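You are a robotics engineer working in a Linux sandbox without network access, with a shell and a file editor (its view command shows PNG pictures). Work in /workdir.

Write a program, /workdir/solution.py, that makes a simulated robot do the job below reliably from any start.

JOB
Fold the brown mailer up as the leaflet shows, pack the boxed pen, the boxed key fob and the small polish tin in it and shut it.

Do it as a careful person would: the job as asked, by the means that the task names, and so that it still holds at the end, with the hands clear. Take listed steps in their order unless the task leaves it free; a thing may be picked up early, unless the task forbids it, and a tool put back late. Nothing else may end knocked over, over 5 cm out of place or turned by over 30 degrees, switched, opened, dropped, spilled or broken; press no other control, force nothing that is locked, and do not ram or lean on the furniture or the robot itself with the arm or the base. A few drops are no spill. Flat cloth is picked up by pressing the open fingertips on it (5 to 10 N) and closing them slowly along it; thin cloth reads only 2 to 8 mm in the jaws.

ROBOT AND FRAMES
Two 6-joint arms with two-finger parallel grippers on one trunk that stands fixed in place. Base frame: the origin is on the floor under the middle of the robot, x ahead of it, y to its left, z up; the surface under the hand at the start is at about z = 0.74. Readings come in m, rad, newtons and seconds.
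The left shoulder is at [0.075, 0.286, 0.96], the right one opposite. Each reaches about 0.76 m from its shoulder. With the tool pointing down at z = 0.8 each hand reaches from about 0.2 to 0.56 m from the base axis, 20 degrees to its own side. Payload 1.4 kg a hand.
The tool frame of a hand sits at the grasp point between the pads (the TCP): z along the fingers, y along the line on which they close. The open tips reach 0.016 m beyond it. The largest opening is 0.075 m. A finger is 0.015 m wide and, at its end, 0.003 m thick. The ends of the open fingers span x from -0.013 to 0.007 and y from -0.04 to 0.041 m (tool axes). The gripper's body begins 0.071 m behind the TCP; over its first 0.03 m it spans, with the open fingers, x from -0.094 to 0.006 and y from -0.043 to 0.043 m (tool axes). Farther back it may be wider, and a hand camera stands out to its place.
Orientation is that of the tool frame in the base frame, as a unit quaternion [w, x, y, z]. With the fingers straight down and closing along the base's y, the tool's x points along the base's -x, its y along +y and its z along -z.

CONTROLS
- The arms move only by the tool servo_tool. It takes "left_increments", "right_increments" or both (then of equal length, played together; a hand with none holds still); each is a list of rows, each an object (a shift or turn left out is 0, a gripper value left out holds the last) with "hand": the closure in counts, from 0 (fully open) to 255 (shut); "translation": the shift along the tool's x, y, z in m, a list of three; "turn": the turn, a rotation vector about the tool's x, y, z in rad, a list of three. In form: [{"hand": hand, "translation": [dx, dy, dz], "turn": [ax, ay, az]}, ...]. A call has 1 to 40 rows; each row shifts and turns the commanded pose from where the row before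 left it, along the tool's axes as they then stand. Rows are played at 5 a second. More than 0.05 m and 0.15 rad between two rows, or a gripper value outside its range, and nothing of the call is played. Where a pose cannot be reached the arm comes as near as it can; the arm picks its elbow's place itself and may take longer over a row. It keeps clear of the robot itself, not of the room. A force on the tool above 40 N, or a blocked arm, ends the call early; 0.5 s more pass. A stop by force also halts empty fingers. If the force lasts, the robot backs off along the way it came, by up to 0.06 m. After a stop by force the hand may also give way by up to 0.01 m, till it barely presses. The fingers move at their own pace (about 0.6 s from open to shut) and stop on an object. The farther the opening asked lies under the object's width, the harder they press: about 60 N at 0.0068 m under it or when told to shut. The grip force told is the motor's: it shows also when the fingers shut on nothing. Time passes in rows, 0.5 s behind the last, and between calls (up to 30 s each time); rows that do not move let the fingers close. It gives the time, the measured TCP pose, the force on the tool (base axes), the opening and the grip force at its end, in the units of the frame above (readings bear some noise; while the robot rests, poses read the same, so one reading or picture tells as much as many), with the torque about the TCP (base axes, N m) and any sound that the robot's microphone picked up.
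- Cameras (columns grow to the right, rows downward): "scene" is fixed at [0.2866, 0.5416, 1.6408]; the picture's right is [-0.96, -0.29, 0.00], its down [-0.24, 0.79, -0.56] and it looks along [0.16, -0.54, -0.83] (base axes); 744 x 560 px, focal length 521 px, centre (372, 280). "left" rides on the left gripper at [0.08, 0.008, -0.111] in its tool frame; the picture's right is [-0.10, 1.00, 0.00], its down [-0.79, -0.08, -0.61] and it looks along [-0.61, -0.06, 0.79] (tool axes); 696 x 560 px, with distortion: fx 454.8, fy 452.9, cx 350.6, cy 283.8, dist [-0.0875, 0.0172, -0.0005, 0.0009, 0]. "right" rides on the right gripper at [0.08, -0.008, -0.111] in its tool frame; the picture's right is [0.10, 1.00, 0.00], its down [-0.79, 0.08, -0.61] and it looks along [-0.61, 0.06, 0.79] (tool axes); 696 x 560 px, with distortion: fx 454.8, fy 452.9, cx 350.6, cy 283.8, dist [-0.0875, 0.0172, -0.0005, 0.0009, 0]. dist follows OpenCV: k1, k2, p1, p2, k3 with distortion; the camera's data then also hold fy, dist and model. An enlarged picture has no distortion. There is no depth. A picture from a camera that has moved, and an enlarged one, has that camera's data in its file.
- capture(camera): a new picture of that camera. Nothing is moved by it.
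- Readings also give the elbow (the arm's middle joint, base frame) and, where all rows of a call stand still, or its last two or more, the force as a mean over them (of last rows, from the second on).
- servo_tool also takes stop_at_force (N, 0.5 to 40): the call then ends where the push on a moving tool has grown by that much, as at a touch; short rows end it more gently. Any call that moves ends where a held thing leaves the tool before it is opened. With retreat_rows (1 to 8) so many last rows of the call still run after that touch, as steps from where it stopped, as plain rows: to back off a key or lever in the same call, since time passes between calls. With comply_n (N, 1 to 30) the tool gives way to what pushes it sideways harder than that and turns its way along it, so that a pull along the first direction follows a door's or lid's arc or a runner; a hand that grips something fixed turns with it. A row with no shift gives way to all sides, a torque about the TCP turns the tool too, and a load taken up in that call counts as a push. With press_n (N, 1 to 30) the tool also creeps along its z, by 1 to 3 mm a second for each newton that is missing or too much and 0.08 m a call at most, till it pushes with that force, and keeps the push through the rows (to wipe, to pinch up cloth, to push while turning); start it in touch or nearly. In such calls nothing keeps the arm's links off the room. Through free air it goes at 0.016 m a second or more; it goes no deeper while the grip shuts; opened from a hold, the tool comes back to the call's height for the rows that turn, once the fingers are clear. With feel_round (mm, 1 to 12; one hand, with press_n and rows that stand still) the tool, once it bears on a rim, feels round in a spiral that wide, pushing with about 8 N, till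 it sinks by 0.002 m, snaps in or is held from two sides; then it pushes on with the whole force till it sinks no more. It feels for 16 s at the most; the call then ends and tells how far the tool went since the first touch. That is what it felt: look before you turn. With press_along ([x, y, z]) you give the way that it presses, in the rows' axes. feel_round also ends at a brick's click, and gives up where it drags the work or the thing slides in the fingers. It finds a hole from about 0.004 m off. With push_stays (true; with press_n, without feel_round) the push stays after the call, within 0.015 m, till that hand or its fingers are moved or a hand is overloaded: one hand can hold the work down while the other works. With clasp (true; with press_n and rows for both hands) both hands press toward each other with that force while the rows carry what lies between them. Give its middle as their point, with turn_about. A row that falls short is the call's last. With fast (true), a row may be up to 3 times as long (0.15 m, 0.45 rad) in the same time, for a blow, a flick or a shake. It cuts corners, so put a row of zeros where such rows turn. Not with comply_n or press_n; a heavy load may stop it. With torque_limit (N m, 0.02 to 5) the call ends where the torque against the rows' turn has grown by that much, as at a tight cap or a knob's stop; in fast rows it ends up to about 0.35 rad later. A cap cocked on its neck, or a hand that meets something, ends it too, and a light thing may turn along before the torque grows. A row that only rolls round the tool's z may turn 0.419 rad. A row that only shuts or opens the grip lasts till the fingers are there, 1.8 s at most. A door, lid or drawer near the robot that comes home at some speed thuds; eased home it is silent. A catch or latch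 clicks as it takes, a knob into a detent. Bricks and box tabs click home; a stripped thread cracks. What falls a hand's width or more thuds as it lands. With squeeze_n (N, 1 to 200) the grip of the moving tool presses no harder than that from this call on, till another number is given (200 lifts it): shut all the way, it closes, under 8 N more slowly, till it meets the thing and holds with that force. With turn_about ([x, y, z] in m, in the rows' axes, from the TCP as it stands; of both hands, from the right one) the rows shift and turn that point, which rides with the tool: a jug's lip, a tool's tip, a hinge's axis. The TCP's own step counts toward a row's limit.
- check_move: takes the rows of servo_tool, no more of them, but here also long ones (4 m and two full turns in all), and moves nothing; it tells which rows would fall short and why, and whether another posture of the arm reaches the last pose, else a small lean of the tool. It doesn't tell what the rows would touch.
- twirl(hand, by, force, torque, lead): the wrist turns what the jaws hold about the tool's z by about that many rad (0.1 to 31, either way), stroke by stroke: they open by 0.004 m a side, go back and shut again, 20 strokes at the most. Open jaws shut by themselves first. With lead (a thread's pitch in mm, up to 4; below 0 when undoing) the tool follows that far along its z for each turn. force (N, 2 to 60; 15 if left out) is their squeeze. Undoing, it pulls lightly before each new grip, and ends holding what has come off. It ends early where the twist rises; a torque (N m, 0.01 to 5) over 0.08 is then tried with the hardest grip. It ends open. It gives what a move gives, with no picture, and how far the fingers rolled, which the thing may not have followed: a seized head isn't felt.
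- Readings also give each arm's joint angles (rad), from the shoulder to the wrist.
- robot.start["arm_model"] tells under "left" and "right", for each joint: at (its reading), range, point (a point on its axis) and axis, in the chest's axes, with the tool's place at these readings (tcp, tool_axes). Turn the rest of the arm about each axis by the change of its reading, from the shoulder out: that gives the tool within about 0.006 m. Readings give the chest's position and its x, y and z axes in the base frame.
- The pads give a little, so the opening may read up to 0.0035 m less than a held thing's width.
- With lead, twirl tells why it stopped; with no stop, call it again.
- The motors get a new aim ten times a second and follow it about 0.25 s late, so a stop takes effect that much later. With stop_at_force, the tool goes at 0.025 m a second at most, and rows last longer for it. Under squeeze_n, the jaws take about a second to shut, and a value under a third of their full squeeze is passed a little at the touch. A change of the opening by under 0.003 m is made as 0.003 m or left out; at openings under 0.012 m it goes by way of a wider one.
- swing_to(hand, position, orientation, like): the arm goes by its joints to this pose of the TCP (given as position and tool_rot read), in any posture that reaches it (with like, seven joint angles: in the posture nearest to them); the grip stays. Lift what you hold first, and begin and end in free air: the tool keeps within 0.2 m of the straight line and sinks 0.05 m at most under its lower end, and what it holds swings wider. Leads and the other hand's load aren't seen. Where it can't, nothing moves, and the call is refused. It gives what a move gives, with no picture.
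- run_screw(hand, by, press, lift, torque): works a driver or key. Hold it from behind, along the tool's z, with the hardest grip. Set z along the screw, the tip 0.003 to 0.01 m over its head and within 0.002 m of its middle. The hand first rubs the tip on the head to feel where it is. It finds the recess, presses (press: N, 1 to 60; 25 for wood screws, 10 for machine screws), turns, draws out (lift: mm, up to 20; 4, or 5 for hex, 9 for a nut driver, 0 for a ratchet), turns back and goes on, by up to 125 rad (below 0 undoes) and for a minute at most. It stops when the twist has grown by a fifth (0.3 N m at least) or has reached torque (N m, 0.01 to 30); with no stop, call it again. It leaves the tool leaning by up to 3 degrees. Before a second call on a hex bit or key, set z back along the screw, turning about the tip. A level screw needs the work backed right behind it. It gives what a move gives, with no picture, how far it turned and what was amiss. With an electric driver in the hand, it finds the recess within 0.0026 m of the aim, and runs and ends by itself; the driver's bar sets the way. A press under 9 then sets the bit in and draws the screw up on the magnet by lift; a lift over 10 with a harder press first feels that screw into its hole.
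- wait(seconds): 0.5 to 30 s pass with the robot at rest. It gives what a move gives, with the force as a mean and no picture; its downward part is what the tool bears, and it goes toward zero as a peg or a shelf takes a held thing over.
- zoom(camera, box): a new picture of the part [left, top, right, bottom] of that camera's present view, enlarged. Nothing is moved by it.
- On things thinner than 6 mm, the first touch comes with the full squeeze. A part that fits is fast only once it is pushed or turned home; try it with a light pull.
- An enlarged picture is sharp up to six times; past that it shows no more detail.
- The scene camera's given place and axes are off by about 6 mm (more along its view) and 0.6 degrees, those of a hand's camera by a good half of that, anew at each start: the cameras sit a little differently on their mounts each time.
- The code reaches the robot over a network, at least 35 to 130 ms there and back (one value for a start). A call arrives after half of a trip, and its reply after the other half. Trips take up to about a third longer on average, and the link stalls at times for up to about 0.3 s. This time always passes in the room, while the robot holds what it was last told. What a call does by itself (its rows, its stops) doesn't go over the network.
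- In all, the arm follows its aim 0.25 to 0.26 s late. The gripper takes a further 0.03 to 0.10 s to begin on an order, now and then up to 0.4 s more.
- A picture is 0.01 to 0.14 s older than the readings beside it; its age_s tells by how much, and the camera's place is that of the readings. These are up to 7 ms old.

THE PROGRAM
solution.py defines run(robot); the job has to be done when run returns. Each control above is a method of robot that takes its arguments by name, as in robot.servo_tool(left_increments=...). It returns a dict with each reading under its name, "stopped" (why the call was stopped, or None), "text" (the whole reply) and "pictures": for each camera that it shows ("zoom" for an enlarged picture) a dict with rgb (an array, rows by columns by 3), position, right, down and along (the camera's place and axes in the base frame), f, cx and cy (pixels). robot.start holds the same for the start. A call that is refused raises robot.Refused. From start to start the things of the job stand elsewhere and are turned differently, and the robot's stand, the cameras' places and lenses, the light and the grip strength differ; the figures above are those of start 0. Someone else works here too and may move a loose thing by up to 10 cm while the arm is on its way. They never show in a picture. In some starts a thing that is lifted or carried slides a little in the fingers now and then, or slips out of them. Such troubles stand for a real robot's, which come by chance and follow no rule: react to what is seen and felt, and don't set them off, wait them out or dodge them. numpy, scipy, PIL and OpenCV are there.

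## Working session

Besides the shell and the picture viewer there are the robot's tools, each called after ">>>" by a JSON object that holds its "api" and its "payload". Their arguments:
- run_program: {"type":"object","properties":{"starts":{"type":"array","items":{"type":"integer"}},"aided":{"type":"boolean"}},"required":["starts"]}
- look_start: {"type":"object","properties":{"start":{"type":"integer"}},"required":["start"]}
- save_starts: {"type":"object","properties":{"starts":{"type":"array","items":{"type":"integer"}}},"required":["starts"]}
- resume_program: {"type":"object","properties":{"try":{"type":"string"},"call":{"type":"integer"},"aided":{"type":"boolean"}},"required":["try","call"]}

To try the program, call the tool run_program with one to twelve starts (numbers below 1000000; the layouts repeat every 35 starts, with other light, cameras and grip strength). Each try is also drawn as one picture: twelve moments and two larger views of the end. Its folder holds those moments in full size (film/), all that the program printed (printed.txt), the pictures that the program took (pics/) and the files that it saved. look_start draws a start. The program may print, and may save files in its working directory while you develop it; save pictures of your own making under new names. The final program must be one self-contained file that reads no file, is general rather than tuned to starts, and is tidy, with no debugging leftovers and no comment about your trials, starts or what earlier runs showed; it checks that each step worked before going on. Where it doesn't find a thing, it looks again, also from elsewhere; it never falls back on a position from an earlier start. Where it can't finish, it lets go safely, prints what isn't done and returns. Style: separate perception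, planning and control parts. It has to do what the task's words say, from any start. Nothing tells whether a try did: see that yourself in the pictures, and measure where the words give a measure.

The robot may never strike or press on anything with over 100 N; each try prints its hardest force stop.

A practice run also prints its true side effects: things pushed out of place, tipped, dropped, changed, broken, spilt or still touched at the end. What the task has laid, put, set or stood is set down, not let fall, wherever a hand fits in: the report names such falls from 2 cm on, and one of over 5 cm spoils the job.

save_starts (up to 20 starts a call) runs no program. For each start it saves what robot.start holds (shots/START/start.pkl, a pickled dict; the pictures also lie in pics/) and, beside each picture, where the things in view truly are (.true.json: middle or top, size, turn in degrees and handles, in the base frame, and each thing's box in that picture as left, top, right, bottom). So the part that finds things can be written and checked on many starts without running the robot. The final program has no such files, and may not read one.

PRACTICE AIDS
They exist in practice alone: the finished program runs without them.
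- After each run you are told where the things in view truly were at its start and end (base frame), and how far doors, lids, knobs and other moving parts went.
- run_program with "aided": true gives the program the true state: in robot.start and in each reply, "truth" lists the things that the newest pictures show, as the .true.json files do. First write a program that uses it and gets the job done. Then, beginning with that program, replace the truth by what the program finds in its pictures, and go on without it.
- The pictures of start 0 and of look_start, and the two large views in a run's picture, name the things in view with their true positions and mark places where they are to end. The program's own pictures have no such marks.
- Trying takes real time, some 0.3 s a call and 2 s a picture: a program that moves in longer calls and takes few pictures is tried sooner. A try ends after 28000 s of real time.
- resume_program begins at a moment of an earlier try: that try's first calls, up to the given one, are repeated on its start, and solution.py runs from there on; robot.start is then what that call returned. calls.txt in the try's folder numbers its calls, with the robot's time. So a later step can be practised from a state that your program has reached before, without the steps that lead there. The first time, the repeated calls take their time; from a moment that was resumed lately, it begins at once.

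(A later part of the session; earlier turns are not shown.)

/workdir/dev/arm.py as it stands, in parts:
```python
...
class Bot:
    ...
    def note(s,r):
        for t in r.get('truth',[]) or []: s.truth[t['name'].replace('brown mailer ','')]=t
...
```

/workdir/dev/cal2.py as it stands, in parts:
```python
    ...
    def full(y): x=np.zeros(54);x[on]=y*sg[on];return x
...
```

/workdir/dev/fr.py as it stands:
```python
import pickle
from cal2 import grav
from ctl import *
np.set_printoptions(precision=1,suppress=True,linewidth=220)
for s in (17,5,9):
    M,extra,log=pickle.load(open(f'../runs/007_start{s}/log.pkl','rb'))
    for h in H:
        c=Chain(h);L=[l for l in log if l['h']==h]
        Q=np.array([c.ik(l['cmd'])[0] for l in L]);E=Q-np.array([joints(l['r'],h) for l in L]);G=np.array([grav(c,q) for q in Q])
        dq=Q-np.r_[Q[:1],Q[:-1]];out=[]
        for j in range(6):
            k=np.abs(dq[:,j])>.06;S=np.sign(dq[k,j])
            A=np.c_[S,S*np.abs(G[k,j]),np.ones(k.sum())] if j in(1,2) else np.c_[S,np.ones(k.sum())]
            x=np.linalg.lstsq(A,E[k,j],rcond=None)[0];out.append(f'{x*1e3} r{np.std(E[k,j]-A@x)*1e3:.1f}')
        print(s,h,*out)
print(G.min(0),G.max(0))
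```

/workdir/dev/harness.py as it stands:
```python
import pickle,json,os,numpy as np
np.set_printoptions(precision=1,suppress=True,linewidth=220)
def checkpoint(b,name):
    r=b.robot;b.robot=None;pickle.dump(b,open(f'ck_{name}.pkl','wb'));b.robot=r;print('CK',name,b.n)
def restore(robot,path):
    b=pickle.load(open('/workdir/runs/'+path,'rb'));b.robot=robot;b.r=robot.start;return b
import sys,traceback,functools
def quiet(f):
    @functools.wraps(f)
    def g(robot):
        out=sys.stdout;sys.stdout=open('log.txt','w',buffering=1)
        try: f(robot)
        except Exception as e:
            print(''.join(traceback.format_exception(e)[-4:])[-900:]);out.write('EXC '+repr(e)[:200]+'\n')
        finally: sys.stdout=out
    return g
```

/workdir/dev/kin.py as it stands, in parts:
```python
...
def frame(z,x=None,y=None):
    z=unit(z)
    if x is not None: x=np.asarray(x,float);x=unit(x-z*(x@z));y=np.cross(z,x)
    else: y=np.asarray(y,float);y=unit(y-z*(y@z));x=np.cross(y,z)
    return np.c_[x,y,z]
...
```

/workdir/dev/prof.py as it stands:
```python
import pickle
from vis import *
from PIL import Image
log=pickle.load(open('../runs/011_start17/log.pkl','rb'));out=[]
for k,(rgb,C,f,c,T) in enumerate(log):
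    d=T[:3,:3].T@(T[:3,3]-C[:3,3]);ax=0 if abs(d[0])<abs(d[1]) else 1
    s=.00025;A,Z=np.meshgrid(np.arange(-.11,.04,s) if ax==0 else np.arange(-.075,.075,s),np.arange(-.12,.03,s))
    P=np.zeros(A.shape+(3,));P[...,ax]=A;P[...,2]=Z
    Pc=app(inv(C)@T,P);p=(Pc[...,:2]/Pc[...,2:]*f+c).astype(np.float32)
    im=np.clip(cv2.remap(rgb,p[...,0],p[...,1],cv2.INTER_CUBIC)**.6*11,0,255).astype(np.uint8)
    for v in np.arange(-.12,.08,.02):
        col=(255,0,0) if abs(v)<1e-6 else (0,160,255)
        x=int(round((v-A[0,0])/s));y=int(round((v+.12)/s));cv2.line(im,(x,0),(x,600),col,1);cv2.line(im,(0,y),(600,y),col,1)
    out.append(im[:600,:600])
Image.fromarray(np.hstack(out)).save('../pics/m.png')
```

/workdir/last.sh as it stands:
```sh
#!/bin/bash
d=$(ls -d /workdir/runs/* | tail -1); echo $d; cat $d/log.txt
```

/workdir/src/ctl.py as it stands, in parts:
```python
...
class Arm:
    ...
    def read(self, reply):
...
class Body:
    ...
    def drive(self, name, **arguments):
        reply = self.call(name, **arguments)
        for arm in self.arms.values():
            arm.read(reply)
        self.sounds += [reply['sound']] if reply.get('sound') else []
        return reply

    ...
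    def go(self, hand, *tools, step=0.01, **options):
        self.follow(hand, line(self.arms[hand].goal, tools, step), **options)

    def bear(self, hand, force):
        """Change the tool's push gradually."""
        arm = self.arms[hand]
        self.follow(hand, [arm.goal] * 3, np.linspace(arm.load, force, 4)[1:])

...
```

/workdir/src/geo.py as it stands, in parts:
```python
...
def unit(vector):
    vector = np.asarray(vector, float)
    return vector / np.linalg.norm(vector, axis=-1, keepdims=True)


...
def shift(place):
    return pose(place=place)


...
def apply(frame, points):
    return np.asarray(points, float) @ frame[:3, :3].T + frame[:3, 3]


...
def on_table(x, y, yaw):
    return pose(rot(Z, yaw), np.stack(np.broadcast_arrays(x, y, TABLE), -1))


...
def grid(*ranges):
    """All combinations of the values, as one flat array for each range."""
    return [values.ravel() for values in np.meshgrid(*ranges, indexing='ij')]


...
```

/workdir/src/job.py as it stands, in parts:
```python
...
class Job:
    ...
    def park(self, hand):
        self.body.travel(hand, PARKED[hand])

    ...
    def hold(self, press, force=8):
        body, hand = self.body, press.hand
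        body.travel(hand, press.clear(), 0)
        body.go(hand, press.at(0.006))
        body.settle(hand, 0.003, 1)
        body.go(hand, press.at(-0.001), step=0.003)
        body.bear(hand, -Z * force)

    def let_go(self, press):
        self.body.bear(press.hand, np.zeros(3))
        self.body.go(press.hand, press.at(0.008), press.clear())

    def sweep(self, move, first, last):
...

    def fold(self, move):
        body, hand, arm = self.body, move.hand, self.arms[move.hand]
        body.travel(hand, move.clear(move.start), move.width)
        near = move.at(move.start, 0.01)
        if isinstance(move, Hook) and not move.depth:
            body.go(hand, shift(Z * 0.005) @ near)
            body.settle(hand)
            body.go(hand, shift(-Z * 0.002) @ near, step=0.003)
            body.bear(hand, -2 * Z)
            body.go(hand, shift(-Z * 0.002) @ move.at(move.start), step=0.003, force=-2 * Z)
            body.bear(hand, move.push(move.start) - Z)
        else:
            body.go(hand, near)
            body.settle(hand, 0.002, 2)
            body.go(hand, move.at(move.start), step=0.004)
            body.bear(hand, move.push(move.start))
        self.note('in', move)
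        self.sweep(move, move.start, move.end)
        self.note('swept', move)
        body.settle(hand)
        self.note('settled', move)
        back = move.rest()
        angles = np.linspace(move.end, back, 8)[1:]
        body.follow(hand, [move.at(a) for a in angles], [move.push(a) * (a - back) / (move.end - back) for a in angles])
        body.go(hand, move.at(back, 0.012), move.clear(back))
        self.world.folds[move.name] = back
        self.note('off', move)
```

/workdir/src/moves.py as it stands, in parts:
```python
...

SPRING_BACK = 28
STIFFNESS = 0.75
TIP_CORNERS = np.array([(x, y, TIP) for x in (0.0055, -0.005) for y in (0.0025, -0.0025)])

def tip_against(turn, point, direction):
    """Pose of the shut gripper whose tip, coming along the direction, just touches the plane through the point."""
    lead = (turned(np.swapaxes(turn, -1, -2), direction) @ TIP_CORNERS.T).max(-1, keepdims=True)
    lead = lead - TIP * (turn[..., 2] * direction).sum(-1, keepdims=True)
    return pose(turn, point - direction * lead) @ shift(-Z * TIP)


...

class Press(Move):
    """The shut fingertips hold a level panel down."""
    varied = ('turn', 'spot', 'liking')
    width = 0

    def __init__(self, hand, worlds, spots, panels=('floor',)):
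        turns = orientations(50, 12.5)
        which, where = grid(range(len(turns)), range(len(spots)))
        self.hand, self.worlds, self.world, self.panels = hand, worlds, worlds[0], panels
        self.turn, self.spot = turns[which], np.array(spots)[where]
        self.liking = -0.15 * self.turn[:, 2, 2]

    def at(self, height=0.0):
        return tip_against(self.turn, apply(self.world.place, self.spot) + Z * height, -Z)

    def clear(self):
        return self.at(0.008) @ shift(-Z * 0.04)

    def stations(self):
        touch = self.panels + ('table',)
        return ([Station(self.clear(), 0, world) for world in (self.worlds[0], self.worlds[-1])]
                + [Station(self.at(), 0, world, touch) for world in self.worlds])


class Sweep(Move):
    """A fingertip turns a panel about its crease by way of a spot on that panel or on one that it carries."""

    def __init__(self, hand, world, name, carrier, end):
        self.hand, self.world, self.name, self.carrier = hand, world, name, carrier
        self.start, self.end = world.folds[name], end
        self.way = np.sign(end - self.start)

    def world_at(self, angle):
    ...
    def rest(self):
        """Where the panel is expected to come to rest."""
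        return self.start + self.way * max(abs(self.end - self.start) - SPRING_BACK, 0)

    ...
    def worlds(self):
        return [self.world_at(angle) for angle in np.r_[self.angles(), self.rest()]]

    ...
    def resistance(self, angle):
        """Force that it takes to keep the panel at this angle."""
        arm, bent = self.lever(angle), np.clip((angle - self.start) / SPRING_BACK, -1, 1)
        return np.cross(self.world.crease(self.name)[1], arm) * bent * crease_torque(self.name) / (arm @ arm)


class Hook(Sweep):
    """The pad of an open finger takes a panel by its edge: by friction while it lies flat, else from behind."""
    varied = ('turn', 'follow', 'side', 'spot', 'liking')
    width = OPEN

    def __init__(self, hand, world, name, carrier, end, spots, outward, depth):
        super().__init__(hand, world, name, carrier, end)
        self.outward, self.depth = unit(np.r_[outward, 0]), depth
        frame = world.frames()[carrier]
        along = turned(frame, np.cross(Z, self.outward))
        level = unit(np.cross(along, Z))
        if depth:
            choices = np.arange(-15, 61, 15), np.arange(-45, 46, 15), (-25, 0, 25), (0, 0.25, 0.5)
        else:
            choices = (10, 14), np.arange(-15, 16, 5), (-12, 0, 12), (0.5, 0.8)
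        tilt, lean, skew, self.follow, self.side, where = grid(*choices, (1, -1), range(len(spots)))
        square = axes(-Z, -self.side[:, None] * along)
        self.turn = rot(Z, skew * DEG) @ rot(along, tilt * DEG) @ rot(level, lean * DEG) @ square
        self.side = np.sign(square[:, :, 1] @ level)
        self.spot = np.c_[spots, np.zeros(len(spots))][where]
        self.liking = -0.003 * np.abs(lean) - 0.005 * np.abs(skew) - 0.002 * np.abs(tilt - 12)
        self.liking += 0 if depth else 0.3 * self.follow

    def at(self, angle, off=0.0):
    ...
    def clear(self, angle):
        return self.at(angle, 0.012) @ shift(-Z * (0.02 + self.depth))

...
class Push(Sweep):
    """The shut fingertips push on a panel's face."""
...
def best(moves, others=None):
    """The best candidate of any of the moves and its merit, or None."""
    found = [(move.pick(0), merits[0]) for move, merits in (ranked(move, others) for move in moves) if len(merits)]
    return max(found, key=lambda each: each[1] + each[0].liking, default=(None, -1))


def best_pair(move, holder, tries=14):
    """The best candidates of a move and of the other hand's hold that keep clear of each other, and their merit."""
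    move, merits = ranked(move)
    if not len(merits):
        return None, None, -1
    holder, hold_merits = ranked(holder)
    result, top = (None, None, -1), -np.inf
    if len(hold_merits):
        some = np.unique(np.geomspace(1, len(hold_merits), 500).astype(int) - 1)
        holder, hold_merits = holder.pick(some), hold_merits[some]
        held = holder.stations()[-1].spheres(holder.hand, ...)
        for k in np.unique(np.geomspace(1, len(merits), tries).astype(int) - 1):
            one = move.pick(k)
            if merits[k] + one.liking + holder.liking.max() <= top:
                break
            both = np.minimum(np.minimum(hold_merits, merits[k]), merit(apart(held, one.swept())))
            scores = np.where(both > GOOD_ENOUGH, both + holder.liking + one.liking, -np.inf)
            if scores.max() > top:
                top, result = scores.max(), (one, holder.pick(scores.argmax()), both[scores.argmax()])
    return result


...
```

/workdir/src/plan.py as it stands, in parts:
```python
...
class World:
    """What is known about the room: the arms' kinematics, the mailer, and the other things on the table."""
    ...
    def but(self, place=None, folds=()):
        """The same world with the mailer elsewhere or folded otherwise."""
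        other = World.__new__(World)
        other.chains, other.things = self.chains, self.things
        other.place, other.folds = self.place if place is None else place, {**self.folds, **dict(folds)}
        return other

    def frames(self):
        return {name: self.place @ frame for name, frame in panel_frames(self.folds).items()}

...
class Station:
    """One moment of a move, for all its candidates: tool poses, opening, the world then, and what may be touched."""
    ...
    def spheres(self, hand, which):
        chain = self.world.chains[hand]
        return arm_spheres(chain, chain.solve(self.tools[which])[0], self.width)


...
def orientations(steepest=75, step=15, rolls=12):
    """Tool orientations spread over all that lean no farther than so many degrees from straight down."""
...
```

>>> {"api": "run_program", "payload": {"starts": [17], "aided": true}}

```text
start 17: the program crashed; ended at 0 s after 0 calls; force stops 0; side effects: none; picture: runs/026_start17/film.png
truly, at the start (base frame, m): brown mailer middle [0.341, 0.09, 0.741], turned -69.0 degrees; boxed pen middle [0.413, -0.265, 0.766], turned -139.0 degrees; brown mailer inside top [0.345, 0.092, 0.743], turned -69.0 degrees; boxed key fob middle [0.37, -0.329, 0.766], turned -139.0 degrees; small polish tin middle [0.29, -0.226, 0.766], turned -139.0 degrees; brown mailer front wall middle [0.251, 0.055, 0.741], turned to 0.0 degrees (shut 90.0, open 0.0); order board middle [0.365, -0.267, 0.749], turned -139.0 degrees; brown mailer right front ear middle [0.299, -0.064, 0.741], turned to -0.0 degrees (shut 90.0, open 0.0); brown mailer right outer wall middle [0.392, -0.039, 0.741], turned to 0.0 degrees (shut 90.0, open 0.0); brown mailer left front ear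 middle [0.206, 0.174, 0.741], turned to -0.0 degrees (shut 90.0, open 0.0); brown mailer right inner wall middle [0.42, -0.111, 0.741], turned to 0.0 degrees (shut 90.0, open 0.0); brown mailer right wall top middle [0.406, -0.076, 0.741], turned to 0.0 degrees (shut 90.0, open 0.0); brown mailer back wall middle [0.432, 0.125, 0.741], turned to -0.0 degrees (shut 90.0, open 0.0); brown mailer left outer wall middle [0.291, 0.219, 0.741], turned to 0.0 degrees (shut 90.0, open 0.0); brown mailer right back ear middle [0.477, 0.006, 0.741], turned to 0.0 degrees (shut 90.0, open 0.0); brown mailer left wall top middle [0.276, 0.256, 0.741], turned to 0.0 degrees (shut 90.0, open 0.0)
truly, at the end (base frame, m): brown mailer middle [0.341, 0.09, 0.741], turned -69.0 degrees; boxed pen middle [0.413, -0.265, 0.766], turned -139.0 degrees; brown mailer inside top [0.345, 0.092, 0.743], turned -69.0 degrees; boxed key fob middle [0.37, -0.329, 0.766], turned -139.0 degrees; small polish tin middle [0.29, -0.226, 0.766], turned -139.0 degrees; brown mailer front wall middle [0.251, 0.055, 0.741], turned to 0.0 degrees (shut 90.0, open 0.0); order board middle [0.365, -0.267, 0.749], turned -139.0 degrees; brown mailer right front ear middle [0.299, -0.064, 0.741], turned to -0.0 degrees (shut 90.0, open 0.0); brown mailer right outer wall middle [0.392, -0.039, 0.741], turned to 0.0 degrees (shut 90.0, open 0.0); brown mailer left front ear middle [0.206, 0.174, 0.741], turned to -0.0 degrees (shut 90.0, open 0.0); brown mailer right inner wall middle [0.42, -0.111, 0.741], turned to 0.0 degrees (shut 90.0, open 0.0); brown mailer right wall top middle [0.406, -0.076, 0.741], turned to 0.0 degrees (shut 90.0, open 0.0); brown mailer back wall middle [0.432, 0.125, 0.741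], turned to -0.0 degrees (shut 90.0, open 0.0); brown mailer left outer wall middle [0.291, 0.219, 0.741], turned to 0.0 degrees (shut 90.0, open 0.0); brown mailer right back ear middle [0.477, 0.006, 0.741], turned to 0.0 degrees (shut 90.0, open 0.0); brown mailer left wall top middle [0.276, 0.256, 0.741], turned to 0.0 degrees (shut 90.0, open 0.0)
truly, parts that move: brown mailer front wall turns from 90 (shut) to 0 (open) degrees: 0 at the start, 0 to 0 on the way, 0 at the end; brown mailer right front ear turns from 90 (shut) to 0 (open) degrees: -0 at the start, -0 to -0 on the way, -0 at the end; brown mailer right outer wall turns from 90 (shut) to 0 (open) degrees: 0 at the start, 0 to 0 on the way, 0 at the end; brown mailer left front ear turns from 90 (shut) to 0 (open) degrees: -0 at the start, -0 to -0 on the way, -0 at the end; brown mailer right inner wall turns from 90 (shut) to 0 (open) degrees: 0 at the start, 0 to 0 on the way, 0 at the end; brown mailer right wall top turns from 90 (shut) to 0 (open) degrees: 0 at the start, 0 to 0 on the way, 0 at the end; brown mailer back wall turns from 90 (shut) to 0 (open) degrees: -0 at the start, -0 to -0 on the way, -0 at the end; brown mailer left outer wall turns from 90 (shut) to 0 (open) degrees: 0 at the start, 0 to 0 on the way, 0 at the end
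Traceback (most recent call last):
  File "solution.py", line 2, in <module>
    from lab import *
  File "/workdir/dev/lab.py", line 3, in <module>
    from job import *
  File "/workdir/src/job.py", line 7, in <module>
    PARKED = {'left': pose(rot(Z, 0.9) @ rot(Y, -0.3) @ axes(-Z, -X), [0.29, 0.58, 0.97]),
                               ^
NameError: name 'Z' is not defined
```

```bash
cd /workdir; ./last.sh
```

```text
/workdir/runs/026_start17
cat: /workdir/runs/026_start17/log.txt: No such file or directory
```

```bash
cd /workdir; mkdir -p old; cd dev; mv ctl.py arm.py exp.py cal*.p* fb.py fr.py harness.py prof.py rect.py sid*.py tips*.py util.py zero.py ../old/; rm -rf __pycache__; cd ..; mv tab*.py old/; python3 -c "import solution; print('ok')"
```

```text
ok
```

>>> {"api": "run_program", "payload": {"starts": [17], "aided": true}}

```text
start 17: the program ran to its end; ended at 204 s after 96 calls; force stops 0; side effects: mb box is still touched; picture: runs/027_start17/film.png
truly, at the start (base frame, m): brown mailer middle [0.341, 0.09, 0.741], turned -69.0 degrees; boxed pen middle [0.413, -0.265, 0.766], turned -139.0 degrees; brown mailer inside top [0.345, 0.092, 0.743], turned -69.0 degrees; boxed key fob middle [0.37, -0.329, 0.766], turned -139.0 degrees; small polish tin middle [0.29, -0.226, 0.766], turned -139.0 degrees; brown mailer front wall middle [0.251, 0.055, 0.741], turned to 0.0 degrees (shut 90.0, open 0.0); order board middle [0.365, -0.267, 0.749], turned -139.0 degrees; brown mailer right front ear middle [0.299, -0.064, 0.741], turned to -0.0 degrees (shut 90.0, open 0.0); brown mailer right outer wall middle [0.392, -0.039, 0.741], turned to 0.0 degrees (shut 90.0, open 0.0); brown mailer left front ear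 middle [0.206, 0.174, 0.741], turned to -0.0 degrees (shut 90.0, open 0.0); brown mailer right inner wall middle [0.42, -0.111, 0.741], turned to 0.0 degrees (shut 90.0, open 0.0); brown mailer right wall top middle [0.406, -0.076, 0.741], turned to 0.0 degrees (shut 90.0, open 0.0); brown mailer back wall middle [0.432, 0.125, 0.741], turned to -0.0 degrees (shut 90.0, open 0.0); brown mailer left outer wall middle [0.291, 0.219, 0.741], turned to 0.0 degrees (shut 90.0, open 0.0); brown mailer right back ear middle [0.477, 0.006, 0.741], turned to 0.0 degrees (shut 90.0, open 0.0); brown mailer left wall top middle [0.276, 0.256, 0.741], turned to 0.0 degrees (shut 90.0, open 0.0)
truly, at the end (base frame, m): brown mailer middle [0.339, 0.09, 0.741], turned -66.0 degrees; boxed pen middle [0.413, -0.265, 0.766], turned -139.0 degrees; brown mailer inside top [0.342, 0.092, 0.743], turned -66.0 degrees; boxed key fob middle [0.37, -0.329, 0.766], turned -139.0 degrees; small polish tin middle [0.29, -0.226, 0.766], turned -139.0 degrees; brown mailer front wall middle [0.25, 0.052, 0.742], turned to 0.0 degrees (shut 90.0, open 0.0); brown mailer right front ear middle [0.302, -0.065, 0.742], turned to 0.0 degrees (shut 90.0, open 0.0); brown mailer right outer wall middle [0.395, -0.037, 0.741], turned to 0.0 degrees (shut 90.0, open 0.0); brown mailer right wall top middle [0.41, -0.072, 0.742], turned to -0.0 degrees (shut 90.0, open 0.0); brown mailer back wall middle [0.414, 0.123, 0.771], turned to 54.9 degrees (shut 90.0, open 0.0); brown mailer left lid wing middle [0.416, 0.254, 0.85], turned to 1.4 degrees (shut 90.0, open 0.0); brown mailer right back ear middle [0.464, 0.006, 0.769], turned to -0.0 degrees (shut 90.0, open 0.0); brown mailer right inner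 wall middle [0.426, -0.107, 0.742], turned to -0.0 degrees (shut 90.0, open 0.0); brown mailer left back ear middle [0.362, 0.24, 0.769], turned to -0.0 degrees (shut 90.0, open 0.0); brown mailer left front ear middle [0.2, 0.169, 0.742], turned to 0.0 degrees (shut 90.0, open 0.0); brown mailer left outer wall middle [0.283, 0.218, 0.742], turned to 0.0 degrees (shut 90.0, open 0.0)
truly, parts that move: brown mailer front wall turns from 90 (shut) to 0 (open) degrees: 0 at the start, 0 to 0 on the way, 0 at the end; brown mailer right front ear turns from 90 (shut) to 0 (open) degrees: -0 at the start, -0 to -0 on the way, 0 at the end; brown mailer right outer wall turns from 90 (shut) to 0 (open) degrees: 0 at the start, 0 to 0 on the way, 0 at the end; brown mailer left front ear turns from 90 (shut) to 0 (open) degrees: -0 at the start, -0 to -0 on the way, 0 at the end; brown mailer right inner wall turns from 90 (shut) to 0 (open) degrees: 0 at the start, 0 to 0 on the way, -0 at the end; brown mailer right wall top turns from 90 (shut) to 0 (open) degrees: 0 at the start, 0 to 0 on the way, -0 at the end; brown mailer back wall turns from 90 (shut) to 0 (open) degrees: -0 at the start, -0 to 115.3 on the way, 54.9 at the end; brown mailer left outer wall turns from 90 (shut) to 0 (open) degrees: 0 at the start, 0 to 0 on the way, 0 at the end
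```

```bash
cd /workdir; ./last.sh
```

```text
/workdir/runs/027_start17
left [(130, 0.95), (305, 0.86), (273, 0.96), (159, 0.9), (329, 0.97), (203, 0.84), (236, 0.98)] [2.5 4.3 1.8 4.5 1.8 5.5 2.7] [ 0.8 -0.1  0.1  3.2  2.3  0.3]
right [(161, 0.9), (184, 0.95), (226, 0.89), (238, 0.83), (180, 0.98), (302, 0.97), (225, 0.85)] [1.9 1.5 1.9 1.2 2.4 2.7 2.7] [-0.5 -0.2 -0.1 -1.1 -0.4 -0.3]
{'inside', 'order board', 'boxed key fob', 'small polish tin', 'brown mailer', 'boxed pen'}
CK cal 35
Hook left back wall 120 z [-2.8 -4.7 -8.4] x [ 0.3 -8.7  4.9] spot [234.5 119.5   0. ] f 0.0 0.81
Press right  0 z [ 6.1 -0.1 -7.9] x [ -0.5 -10.   -0.2] spot [-30. -60.   3.] f  
CK held 39
Hook left back wall 38 z [-1.3 -1.4 -9.8] x [-3.5  9.3 -0.9] spot [234.5 119.5   0. ] f 0.8 0.88
  in 48 113s [4.  1.3 1. ] (0.341 0.090 0.741 y21 t0) 
  swept 49 120s [-26.8   2.9 -13.9] (0.338 0.090 0.741 y23 t0) BW=4
  settled 52 122s [-6.1  3.8 -1.7] (0.339 0.090 0.741 y23 t0) BW=4
  off 54 126s [-0.8  0.1  0.5] (0.339 0.090 0.741 y23 t0) BW=4
CK a 55
Hook left back wall 70 z [-0.4 -5.5 -8.4] x [-4.1  7.7 -4.8] spot [234.5 119.5   0. ] f 0.5 0.81
  in 61 134s [5.3 3.8 0.2] (0.339 0.090 0.741 y23 t0) BW=4
  swept 63 145s [ 0.9  6.2 -3.3] (0.338 0.090 0.741 y24 t0) BW=60 L=11 LLWg=9
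  settled 66 148s [-0.   2.7 -1.4] (0.338 0.090 0.742 y24 t0) BW=61 L=10 LLWg=9
  off 68 152s [2.9 0.8 0.3] (0.338 0.090 0.741 y24 t0) BW=22 LLWg=1
CK b70 70
Hook left back wall 100 z [-2.8 -6.1 -7.4] x [-4.7  7.6 -4.5] spot [234.5 119.5   0. ] f 0.0 0.82
  in 75 159s [-0.5  2.5 -2.9] (0.338 0.090 0.741 y24 t0) BW=23 LLWg=1
  swept 77 172s [ 3.2  0.3 -1.5] (0.339 0.090 0.742 y24 t0) BW=96 L=6 LLWg=6
  settled 79 174s [ 0.2  0.1 -0.8] (0.339 0.090 0.742 y24 t0) BW=96 L=6 LLWg=6
  off 81 178s [2.4 1.7 2.3] (0.339 0.090 0.741 y24 t0) BW=41 LLWg=1
CK b100 83
Hook left back wall 118 z [-0.2 -7.3 -6.8] x [-3.3  6.5 -6.9] spot [234.5 119.5   0. ] f 0.0 0.83
  in 88 185s [ 0.9  1.6 -0.6] (0.339 0.090 0.741 y24 t0) BW=41 LLWg=1
  swept 90 198s [ 2.7  1.6 -0.6] (0.339 0.090 0.741 y24 t0) BW=114 L=5 LLWg=4
  settled 92 200s [ 1.   0.2 -0.8] (0.339 0.090 0.741 y24 t0) BW=115 L=5 LLWg=4
  off 94 204s [2.8 1.6 0. ] (0.339 0.090 0.741 y24 t0) BW=55 LLWg=1
CK b118 96
real 208
```

```bash
cd /workdir; python3 - <<'E'
import re
p='src/moves.py';s=open(p).read()
s=s.replace("        return self.start + self.way * max(abs(self.end - self.start) - SPRING_BACK, 0)","        return max(self.start, (self.end - 8) / 2) if self.way > 0 else self.start")
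open(p,'w').write(s)
p='src/job.py';s=open(p).read()
s=s.replace("""    def let_go(self, press):
        self.body.bear(press.hand, np.zeros(3))
        self.body.go(press.hand, press.at(0.008), press.clear())
""","""    def let_go(self, hand):
        lifted = shift(Z * 0.009) @ self.arms[hand].goal
        self.body.bear(hand, np.zeros(3))
        self.body.go(hand, lifted, lifted @ shift(-Z * 0.04))
""")
s=s.replace("def fold(self, move):","def fold(self, move, dwell=0):").replace("        self.note('settled', move)\n","        if dwell:\n            body.drive('wait', seconds=dwell)\n        self.note('settled', move)\n")
open(p,'w').write(s)
E
cat > solution.py <<'E'
import sys; sys.path.insert(0,'/workdir/dev')
from lab import *
@quiet
def run(robot):
    j=restore(robot,'027_start17/ck_b118.pkl');w=j.world;j.let_go('right');j.park('right');n='right front ear'
    ear=lambda w,e,d:Hook('right',w,n,n,e,[(-.09,-.1568),(-.08,-.1568)],(0,-1),d)
    m,p,q=best_pair(ear(w,45,0),Press('left',[w],[(-.045,v,CARD) for v in(-.02,0,.02)]));j.tell(m,q);j.tell(p)
    j.hold(p);j.fold(m);j.sync('right');L=j.arms['left'].spheres()
    for e,dw in ((90,0),(90,0),(90,25),(120,0),(150,0),(175,0),(175,10)):
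        m,q=best([ear(w,e,.012) if e<100 else Push('right',w,n,n,e,[(-.09,-.143)])],L);j.tell(m,q);j.fold(m,dw);j.sync('right')
    j.body.drive('wait',seconds=30);j.note('later')
E
python3 -c "import solution"
```

```text
(no output)
```

>>> {"api": "resume_program", "payload": {"try": "runs/027_start17", "call": 96, "aided": true}}

```text
start 17: the program ran to its end; ended at 419 s after 108 calls; force stops 0; side effects: mb box is still touched; picture: runs/028_start17/film.png
truly, at the start (base frame, m): brown mailer middle [0.341, 0.09, 0.741], turned -69.0 degrees; boxed pen middle [0.413, -0.265, 0.766], turned -139.0 degrees; brown mailer inside top [0.345, 0.092, 0.743], turned -69.0 degrees; boxed key fob middle [0.37, -0.329, 0.766], turned -139.0 degrees; small polish tin middle [0.29, -0.226, 0.766], turned -139.0 degrees; brown mailer front wall middle [0.251, 0.055, 0.741], turned to 0.0 degrees (shut 90.0, open 0.0); order board middle [0.365, -0.267, 0.749], turned -139.0 degrees; brown mailer right front ear middle [0.299, -0.064, 0.741], turned to -0.0 degrees (shut 90.0, open 0.0); brown mailer right outer wall middle [0.392, -0.039, 0.741], turned to 0.0 degrees (shut 90.0, open 0.0); brown mailer left front ear middle [0.206, 0.174, 0.741], turned to -0.0 degrees (shut 90.0, open 0.0); brown mailer right inner wall middle [0.42, -0.111, 0.741], turned to 0.0 degrees (shut 90.0, open 0.0); brown mailer right wall top middle [0.406, -0.076, 0.741], turned to 0.0 degrees (shut 90.0, open 0.0); brown mailer back wall middle [0.432, 0.125, 0.741], turned to -0.0 degrees (shut 90.0, open 0.0); brown mailer left outer wall middle [0.291, 0.219, 0.741], turned to 0.0 degrees (shut 90.0, open 0.0); brown mailer right back ear middle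 [0.477, 0.006, 0.741], turned to 0.0 degrees (shut 90.0, open 0.0); brown mailer left wall top middle [0.276, 0.256, 0.741], turned to 0.0 degrees (shut 90.0, open 0.0)
truly, at the end (base frame, m): brown mailer middle [0.34, 0.091, 0.741], turned -66.0 degrees; boxed pen middle [0.413, -0.265, 0.766], turned -139.0 degrees; brown mailer inside top [0.343, 0.092, 0.743], turned -66.0 degrees; boxed key fob middle [0.37, -0.329, 0.766], turned -139.0 degrees; small polish tin middle [0.29, -0.226, 0.766], turned -139.0 degrees; brown mailer front wall middle [0.251, 0.052, 0.741], turned to 0.0 degrees (shut 90.0, open 0.0); brown mailer right front ear middle [0.289, -0.033, 0.768], turned to 103.7 degrees (shut 90.0, open 0.0); brown mailer left front ear middle [0.201, 0.169, 0.742], turned to 0.0 degrees (shut 90.0, open 0.0); brown mailer left outer wall middle [0.284, 0.218, 0.741], turned to 0.0 degrees (shut 90.0, open 0.0); brown mailer back wall middle [0.415, 0.124, 0.771], turned to 54.8 degrees (shut 90.0, open 0.0); brown mailer right outer wall middle [0.395, -0.037, 0.741], turned to 0.0 degrees (shut 90.0, open 0.0); brown mailer right wall top middle [0.411, -0.072, 0.742], turned to -0.0 degrees (shut 90.0, open 0.0); brown mailer left wall top middle [0.268, 0.253, 0.742], turned to -0.0 degrees (shut 90.0, open 0.0); brown mailer left back ear middle [0.363, 0.24, 0.769], turned to -0.0 degrees (shut 90.0, open 0.0); brown mailer right inner wall middle [0.426, -0.107, 0.742], turned to 0.0 degrees (shut 90.0, open 0.0); brown mailer right back ear middle [0.465, 0.006, 0.769], turned to -0.0 degrees (shut 90.0, open 0.0)
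truly, parts that move: brown mailer front wall turns from 90 (shut) to 0 (open) degrees: 0 at the start, 0 to 0.5 on the way, 0 at the end; brown mailer right front ear turns from 90 (shut) to 0 (open) degrees: -0 at the start, -0 to 172 on the way, 103.7 at the end; brown mailer right outer wall turns from 90 (shut) to 0 (open) degrees: 0 at the start, 0 to 0 on the way, 0 at the end; brown mailer left front ear turns from 90 (shut) to 0 (open) degrees: -0 at the start, -0 to -0 on the way, 0 at the end; brown mailer right inner wall turns from 90 (shut) to 0 (open) degrees: 0 at the start, 0 to 0 on the way, 0 at the end; brown mailer right wall top turns from 90 (shut) to 0 (open) degrees: 0 at the start, 0 to 0 on the way, -0 at the end; brown mailer back wall turns from 90 (shut) to 0 (open) degrees: -0 at the start, -0 to 115.3 on the way, 54.8 at the end; brown mailer left outer wall turns from 90 (shut) to 0 (open) degrees: 0 at the start, 0 to 0 on the way, 0 at the end
```

```bash
cd /workdir; ./last.sh | grep -v "  in \| swept"
```

```text
/workdir/runs/028_start17
Hook right right front ear 45 z [ 1.7  2.4 -9.6] x [-9.8  0.4 -1.7] spot [ -90.  -156.8    0. ] f 0.5 0.74
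Press left  0 z [-3.3 -5.1 -7.9] x [ 6.   5.3 -5.9] spot [-45.  20.   3.] f  
  settled 113 233s [-0.2  1.2  0.3] (0.340 0.091 0.741 y24 t0) BW=55 LLWg~1 RFE=44
  off 115 237s [0.2 0.9 0.5] (0.340 0.091 0.741 y24 t0) BW=55 LLWg~1 RFE=19
Hook right right front ear 90 z [-2.6  4.8 -8.4] x [-9.7 -1.3  2.2] spot [ -90.  -156.8    0. ] f 0.0 0.76
  settled 125 252s [-0.7  1.1 -1.8] (0.340 0.091 0.741 y24 t0) BW=55 LLWg~1 RFE=92
  off 127 255s [ 2.1  0.6 -1.2] (0.340 0.091 0.741 y24 t0) BW=55 LLWg~1 RFE=48
Hook right right front ear 90 z [ 0.   5.  -8.7] x [-10.  -0.  -0.] spot [ -90.  -156.8    0. ] f 0.0 0.90
  settled 138 268s [1.  0.4 0.5] (0.340 0.091 0.741 y24 t0) BW=55 LLWg~1 RFE=90
  off 140 272s [ 1.2 -0.1 -0.8] (0.340 0.091 0.741 y24 t0) BW=55 LLWg~1 RFE=50
Hook right right front ear 90 z [ 0.   5.  -8.7] x [-10.  -0.  -0.] spot [ -90.  -156.8    0. ] f 0.0 0.90
  settled 149 306s [-0.4  0.4 -1.5] (0.340 0.091 0.741 y24 t0) BW=55 LLWg~1 RFE=90
  off 151 310s [ 1.5 -0.4 -0.5] (0.340 0.091 0.741 y24 t0) BW=55 LLWg~1 RFE=51
Push right right front ear 120 z [ 0.1  8.1 -5.9] x [-9.9 -0.8 -1.2] spot [ -90. -143.    0.] f 0.0 0.59
  settled 162 323s [1.2 0.9 0.8] (0.340 0.091 0.741 y24 t0) BW=55 LLWg~1 RFE=120
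  off 164 327s [ 2.7  0.2 -0.1] (0.340 0.091 0.741 y24 t0) BW=55 LLWg~1 RFE=65
Push right right front ear 150 z [ 0.1  8.1 -5.9] x [-9.9 -0.8 -1.2] spot [ -90. -143.    0.] f 0.0 0.68
  settled 173 338s [-0.8 -0.1 -1.2] (0.340 0.091 0.741 y24 t0) BW=55 LLWg~1 RFE=151
  off 175 342s [2.  1.  0.5] (0.340 0.091 0.741 y24 t0) BW=55 LLWg~1 RFE=82
Push right right front ear 175 z [  0.   0. -10.] x [-5.1  8.6  0. ] spot [ -90. -143.    0.] f 0.0 0.30
  settled 186 358s [ 1.9 -1.2  2.3] (0.340 0.091 0.741 y24 t0) BW=55 LLWg~1 RFE=172
  off 188 362s [-1.4  0.4  1.2] (0.340 0.091 0.741 y24 t0) BW=55 LLWg~1 RFE=98
Push right right front ear 175 z [  0.   0. -10.] x [-5.1  8.6  0. ] spot [ -90. -143.    0.] f 0.0 0.30
  settled 200 385s [0.6 0.2 2.4] (0.340 0.091 0.741 y24 t0) BW=55 LLWg~1 RFE=172
  off 202 389s [-0.6  0.5 -0.7] (0.340 0.091 0.741 y24 t0) BW=55 LLWg~1 RFE=104
  later 204 419s  (0.340 0.091 0.741 y24 t0) BW=55 LLWg~1 RFE=104
real 279
```

```bash
cd /workdir; python3 - <<'E'
p='src/moves.py';s=open(p).read()
s=s.replace("SPRING_BACK = 28\nSTIFFNESS = 0.75\n","KEPT_SHARE, ELASTIC = 0.6, 12\nSTIFFNESS = 0.6\n")
s=s.replace("max(self.start, (self.end - 8) / 2)","max(self.start, KEPT_SHARE * (self.end - ELASTIC))")
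s=s.replace("np.clip((angle - self.start) / SPRING_BACK, -1, 1)","np.clip((angle - self.start) / (ELASTIC + 0.6 * self.start), -1, 1)")
a=s.index("class Press(Move):");b=s.index("class Sweep(Move):")
s=s[:a]+'''class Press(Move):
    """The shut fingertips press on a level panel while the world goes through the given states."""
    varied = ('turn', 'spot', 'liking')
    width = 0

    def __init__(self, hand, worlds, spots, likings=0):
        turns = orientations(62.5, 12.5)
        which, where = grid(range(len(turns)), range(len(spots)))
        self.hand, self.worlds = hand, worlds
        self.turn, self.spot = turns[which], np.c_[spots, np.full(len(spots), CARD)][where]
        self.liking = -0.15 * self.turn[:, 2, 2] + np.broadcast_to(likings, len(spots))[where]

    def at(self, place, height=0.0):
        return tip_against(self.turn, apply(place, self.spot) + Z * height, -Z)

    def clear(self, place):
        return self.at(place, 0.009) @ shift(-Z * 0.04)

    def stations(self):
        touch = [name for name, frame in self.worlds[0].frames().items() if frame[2, 2] > 0.999] + ['table']
        return ([Station(self.at(world.place), 0, world, touch) for world in self.worlds[::-1]]
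                + [Station(self.clear(world.place), 0, world) for world in (self.worlds[0], self.worlds[-1])])


'''+s[b:]
s=s.replace("""    width = OPEN

    def __init__(self, hand, world, name, carrier, end, spots, outward, depth):
        super().__init__(hand, world, name, carrier, end)
        self.outward, self.depth = unit(np.r_[outward, 0]), depth
""","""
    def __init__(self, hand, world, name, carrier, end, spots, outward, depth, width=OPEN):
        super().__init__(hand, world, name, carrier, end)
        self.outward, self.depth, self.width = unit(np.r_[outward, 0]), depth, width
""")
s=s.replace("np.arange(-15, 61, 15), np.arange(-45, 46, 15)","np.arange(-15, 61, 15), np.arange(-60, 61, 15)")
s=s.replace("held = holder.stations()[-1].spheres(holder.hand, ...)","held = holder.stations()[0].spheres(holder.hand, ...)")
open(p,'w').write(s)
E
cat > dev/feas.py <<'E'
import sys,time;sys.path.insert(0,'/workdir/src')
from moves import *
from multiprocessing import Pool
np.set_printoptions(precision=2,suppress=True,linewidth=200)
FLOOR=[(u,v) for u in(-.03,0,.03) for v in(-.08,-.03,.03,.08)]
def W(x,y,a,**f):
    w=World();w.place=on_table(x,y,a*DEG);return w
def steps(w,h):
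    g=SIGN[h];o={};SIDE=[(u,-g*v) for u in(-.04,-.015,.02,.04) for v in (.12,.14)]
    wing=lambda w,e,d,wd=OPEN:Hook(h,w,'back wall',f'{h} lid wing',e,[(.2372,.112*g),(.2345,.1195*g)],(.94,.34*g),d,wd)
    fr=lambda w,e,d,wd=OPEN:Hook(h,w,'front wall','front wall',e,[(-.1315,v) for v in(-.075,-.04,.04,.075)],(-1,0),d,wd)
    o['bs']=lambda:(wing(w,30,0),FLOOR);o['bh']=lambda:(wing(w.but(folds={'back wall':6}),100,.012),FLOOR)
    o['b2']=lambda:(wing(w.but(folds={'back wall':45}),156,.012,.035),SIDE)
    w1=w.but(folds={'back wall':85});o['fs']=lambda:(fr(w1,38,0),FLOOR);o['fh']=lambda:(fr(w1.but(folds={'front wall':14}),85,.012),FLOOR)
    w1b=w1.but(folds={'front wall':42})
    o['f2']=lambda:(fr(w1b,156,.012,.03),FLOOR+SIDE)
    o['fp']=lambda:(Push(h,w1b,'front wall','front wall',156,[(-.117,.04*g),(-.117,.08*g)]),FLOOR+SIDE)
    w2=w1.but(folds={'front wall':86})
    o['be']=lambda:(Push(h,w2,f'{h} back ear',f'{h} back ear',150,[(.1,.142*g),(.115,.135*g)]),FLOOR+SIDE)
    o['fe']=lambda:(Push(h,w2.but(folds={f'{h} back ear':82}),f'{h} front ear',f'{h} front ear',150,[(-.1,.142*g),(-.115,.135*g)]),FLOOR+SIDE)
    w3=w2.but(folds={f'{s} {e} ear':82 for s in HANDS for e in('front','back')})
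    sd=lambda w,e,d:Hook(h,w,f'{h} outer wall',f'{h} inner wall',e,[(u,.249*g) for u in(0,-.03,.03)],(0,g),d)
    o['ss']=lambda:(sd(w3,25,0),FLOOR);o['sh']=lambda:(sd(w3.but(folds={f'{h} outer wall':6}),90,.012),FLOOR)
    return o
def one(p):
    x,y,a=p;w=W(x,y,a);out=[]
    for h in HANDS:
        out.append(h[0]+': '+' '.join('%s %d/%d'%(k,max(0,best([m])[1]*10),max(0,best_pair(m,Press(OTHER[h],m.worlds(),sp))[2]*10)) for k,f in steps(w,h).items() for m,sp in [f()]))
    return '%.2f %.2f %3d '%p+' | '.join(out)
if __name__=='__main__':
    with Pool(2) as P: print('\n'.join(P.map(one,eval(sys.argv[1]))))
E
export OMP_NUM_THREADS=1 OPENBLAS_NUM_THREADS=1; time python3 dev/feas.py "[(x,y,a) for y in (.12,.31) for x,a in ((.34,0),(.35,15),(.38,15),(.38,28),(.41,0),(.41,12),(.41,-12))]"
```

```text
0.34 0.12   0 l: bs 7/7 bh 8/8 b2 7/7 fs 0/0 fh 0/0 f2 8/7 fp 4/4 be 6/6 fe 6/6 ss 8/8 sh 8/8 | r: bs 0/0 bh 8/8 b2 8/6 fs 0/0 fh 0/0 f2 7/7 fp 4/4 be 6/6 fe 7/7 ss 8/8 sh 8/8
0.35 0.12  15 l: bs 8/8 bh 8/8 b2 7/6 fs 6/0 fh 7/4 f2 8/7 fp 4/4 be 5/5 fe 6/6 ss 4/4 sh 6/6 | r: bs 0/0 bh 6/6 b2 6/6 fs 6/6 fh 7/7 f2 8/8 fp 4/4 be 5/5 fe 7/7 ss 8/8 sh 8/8
0.38 0.12  15 l: bs 7/7 bh 8/8 b2 8/6 fs 8/4 fh 8/7 f2 8/7 fp 4/4 be 6/6 fe 6/6 ss 8/8 sh 8/8 | r: bs 0/0 bh 0/0 b2 6/6 fs 8/8 fh 8/8 f2 8/8 fp 4/4 be 5/5 fe 7/7 ss 8/8 sh 8/8
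0.38 0.12  28 l: bs 8/8 bh 8/8 b2 5/5 fs 8/6 fh 8/6 f2 8/7 fp 4/4 be 5/5 fe 6/6 ss 0/0 sh 5/5 | r: bs 0/0 bh 0/0 b2 4/4 fs 8/8 fh 8/8 f2 8/8 fp 4/4 be 6/6 fe 6/6 ss 8/8 sh 8/8
0.41 0.12   0 l: bs 0/0 bh 7/7 b2 8/7 fs 8/8 fh 8/8 f2 8/7 fp 4/4 be 6/6 fe 6/6 ss 8/8 sh 8/8 | r: bs 0/0 bh 5/5 b2 6/6 fs 8/8 fh 8/8 f2 8/7 fp 4/4 be 5/5 fe 7/7 ss 8/8 sh 8/8
0.41 0.12  12 l: bs 0/0 bh 7/7 b2 8/6 fs 8/8 fh 8/8 f2 8/7 fp 4/4 be 5/5 fe 6/6 ss 8/8 sh 8/8 | r: bs 0/0 bh 0/0 b2 6/6 fs 8/8 fh 8/8 f2 8/8 fp 4/4 be 5/5 fe 7/7 ss 8/8 sh 8/8
0.41 0.12 -12 l: bs 0/0 bh 6/6 b2 8/6 fs 8/8 fh 8/8 f2 8/8 fp 4/4 be 6/6 fe 6/6 ss 8/8 sh 8/7 | r: bs 0/0 bh 6/6 b2 8/6 fs 8/8 fh 8/8 f2 8/7 fp 4/4 be 6/6 fe 6/6 ss 8/8 sh 8/8
0.34 0.31   0 l: bs 2/2 bh 7/7 b2 8/6 fs 0/0 fh 0/0 f2 7/7 fp 4/4 be 6/6 fe 6/6 ss 8/5 sh 7/5 | r: bs 0/0 bh 0/0 b2 6/6 fs 0/0 fh 0/0 f2 6/6 fp 0/0 be 5/5 fe 6/6 ss 8/8 sh 8/8
0.35 0.31  15 l: bs 7/7 bh 8/8 b2 5/5 fs 6/5 fh 7/4 f2 8/7 fp 4/4 be 6/6 fe 6/6 ss 4/2 sh 3/2 | r: bs 0/0 bh 0/0 b2 0/0 fs 0/0 fh 7/7 f2 7/7 fp 0/0 be 5/5 fe 6/6 ss 8/8 sh 8/8
0.38 0.31  15 l: bs 3/3 bh 7/7 b2 8/5 fs 8/6 fh 8/7 f2 8/7 fp 4/4 be 6/6 fe 6/6 ss 8/2 sh 7/2 | r: bs 0/0 bh 0/0 b2 0/0 fs 0/0 fh 8/8 f2 7/7 fp 3/3 be 4/4 fe 6/6 ss 5/5 sh 8/8
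0.38 0.31  28 l: bs 7/7 bh 8/8 b2 6/6 fs 8/6 fh 8/5 f2 8/7 fp 4/4 be 5/5 fe 6/6 ss 0/0 sh 4/0 | r: bs 0/0 bh 0/0 b2 0/0 fs 0/0 fh 8/8 f2 8/8 fp 4/4 be 4/4 fe 4/4 ss 0/0 sh 7/7
0.41 0.31   0 l: bs 0/0 bh 6/6 b2 7/7 fs 8/8 fh 8/6 f2 8/7 fp 4/4 be 6/6 fe 6/6 ss 8/0 sh 8/0 | r: bs 0/0 bh 0/0 b2 3/3 fs 0/0 fh 8/8 f2 6/6 fp 0/0 be 5/5 fe 6/6 ss 7/7 sh 8/8
0.41 0.31  12 l: bs 0/0 bh 7/7 b2 8/6 fs 8/8 fh 8/6 f2 8/7 fp 4/4 be 5/5 fe 7/7 ss 8/0 sh 8/0 | r: bs 0/0 bh 0/0 b2 0/0 fs 0/0 fh 8/8 f2 8/7 fp 3/3 be 4/4 fe 6/6 ss 0/0 sh 8/8
0.41 0.31 -12 l: bs 0/0 bh 2/2 b2 5/5 fs 8/8 fh 8/8 f2 8/8 fp 4/4 be 6/6 fe 6/6 ss 8/0 sh 8/0 | r: bs 0/0 bh 0/0 b2 6/6 fs 0/0 fh 7/7 f2 6/6 fp 0/0 be 6/6 fe 6/6 ss 7/7 sh 8/8
real	1m38.399s
user	2m49.564s
sys	0m4.849s
```

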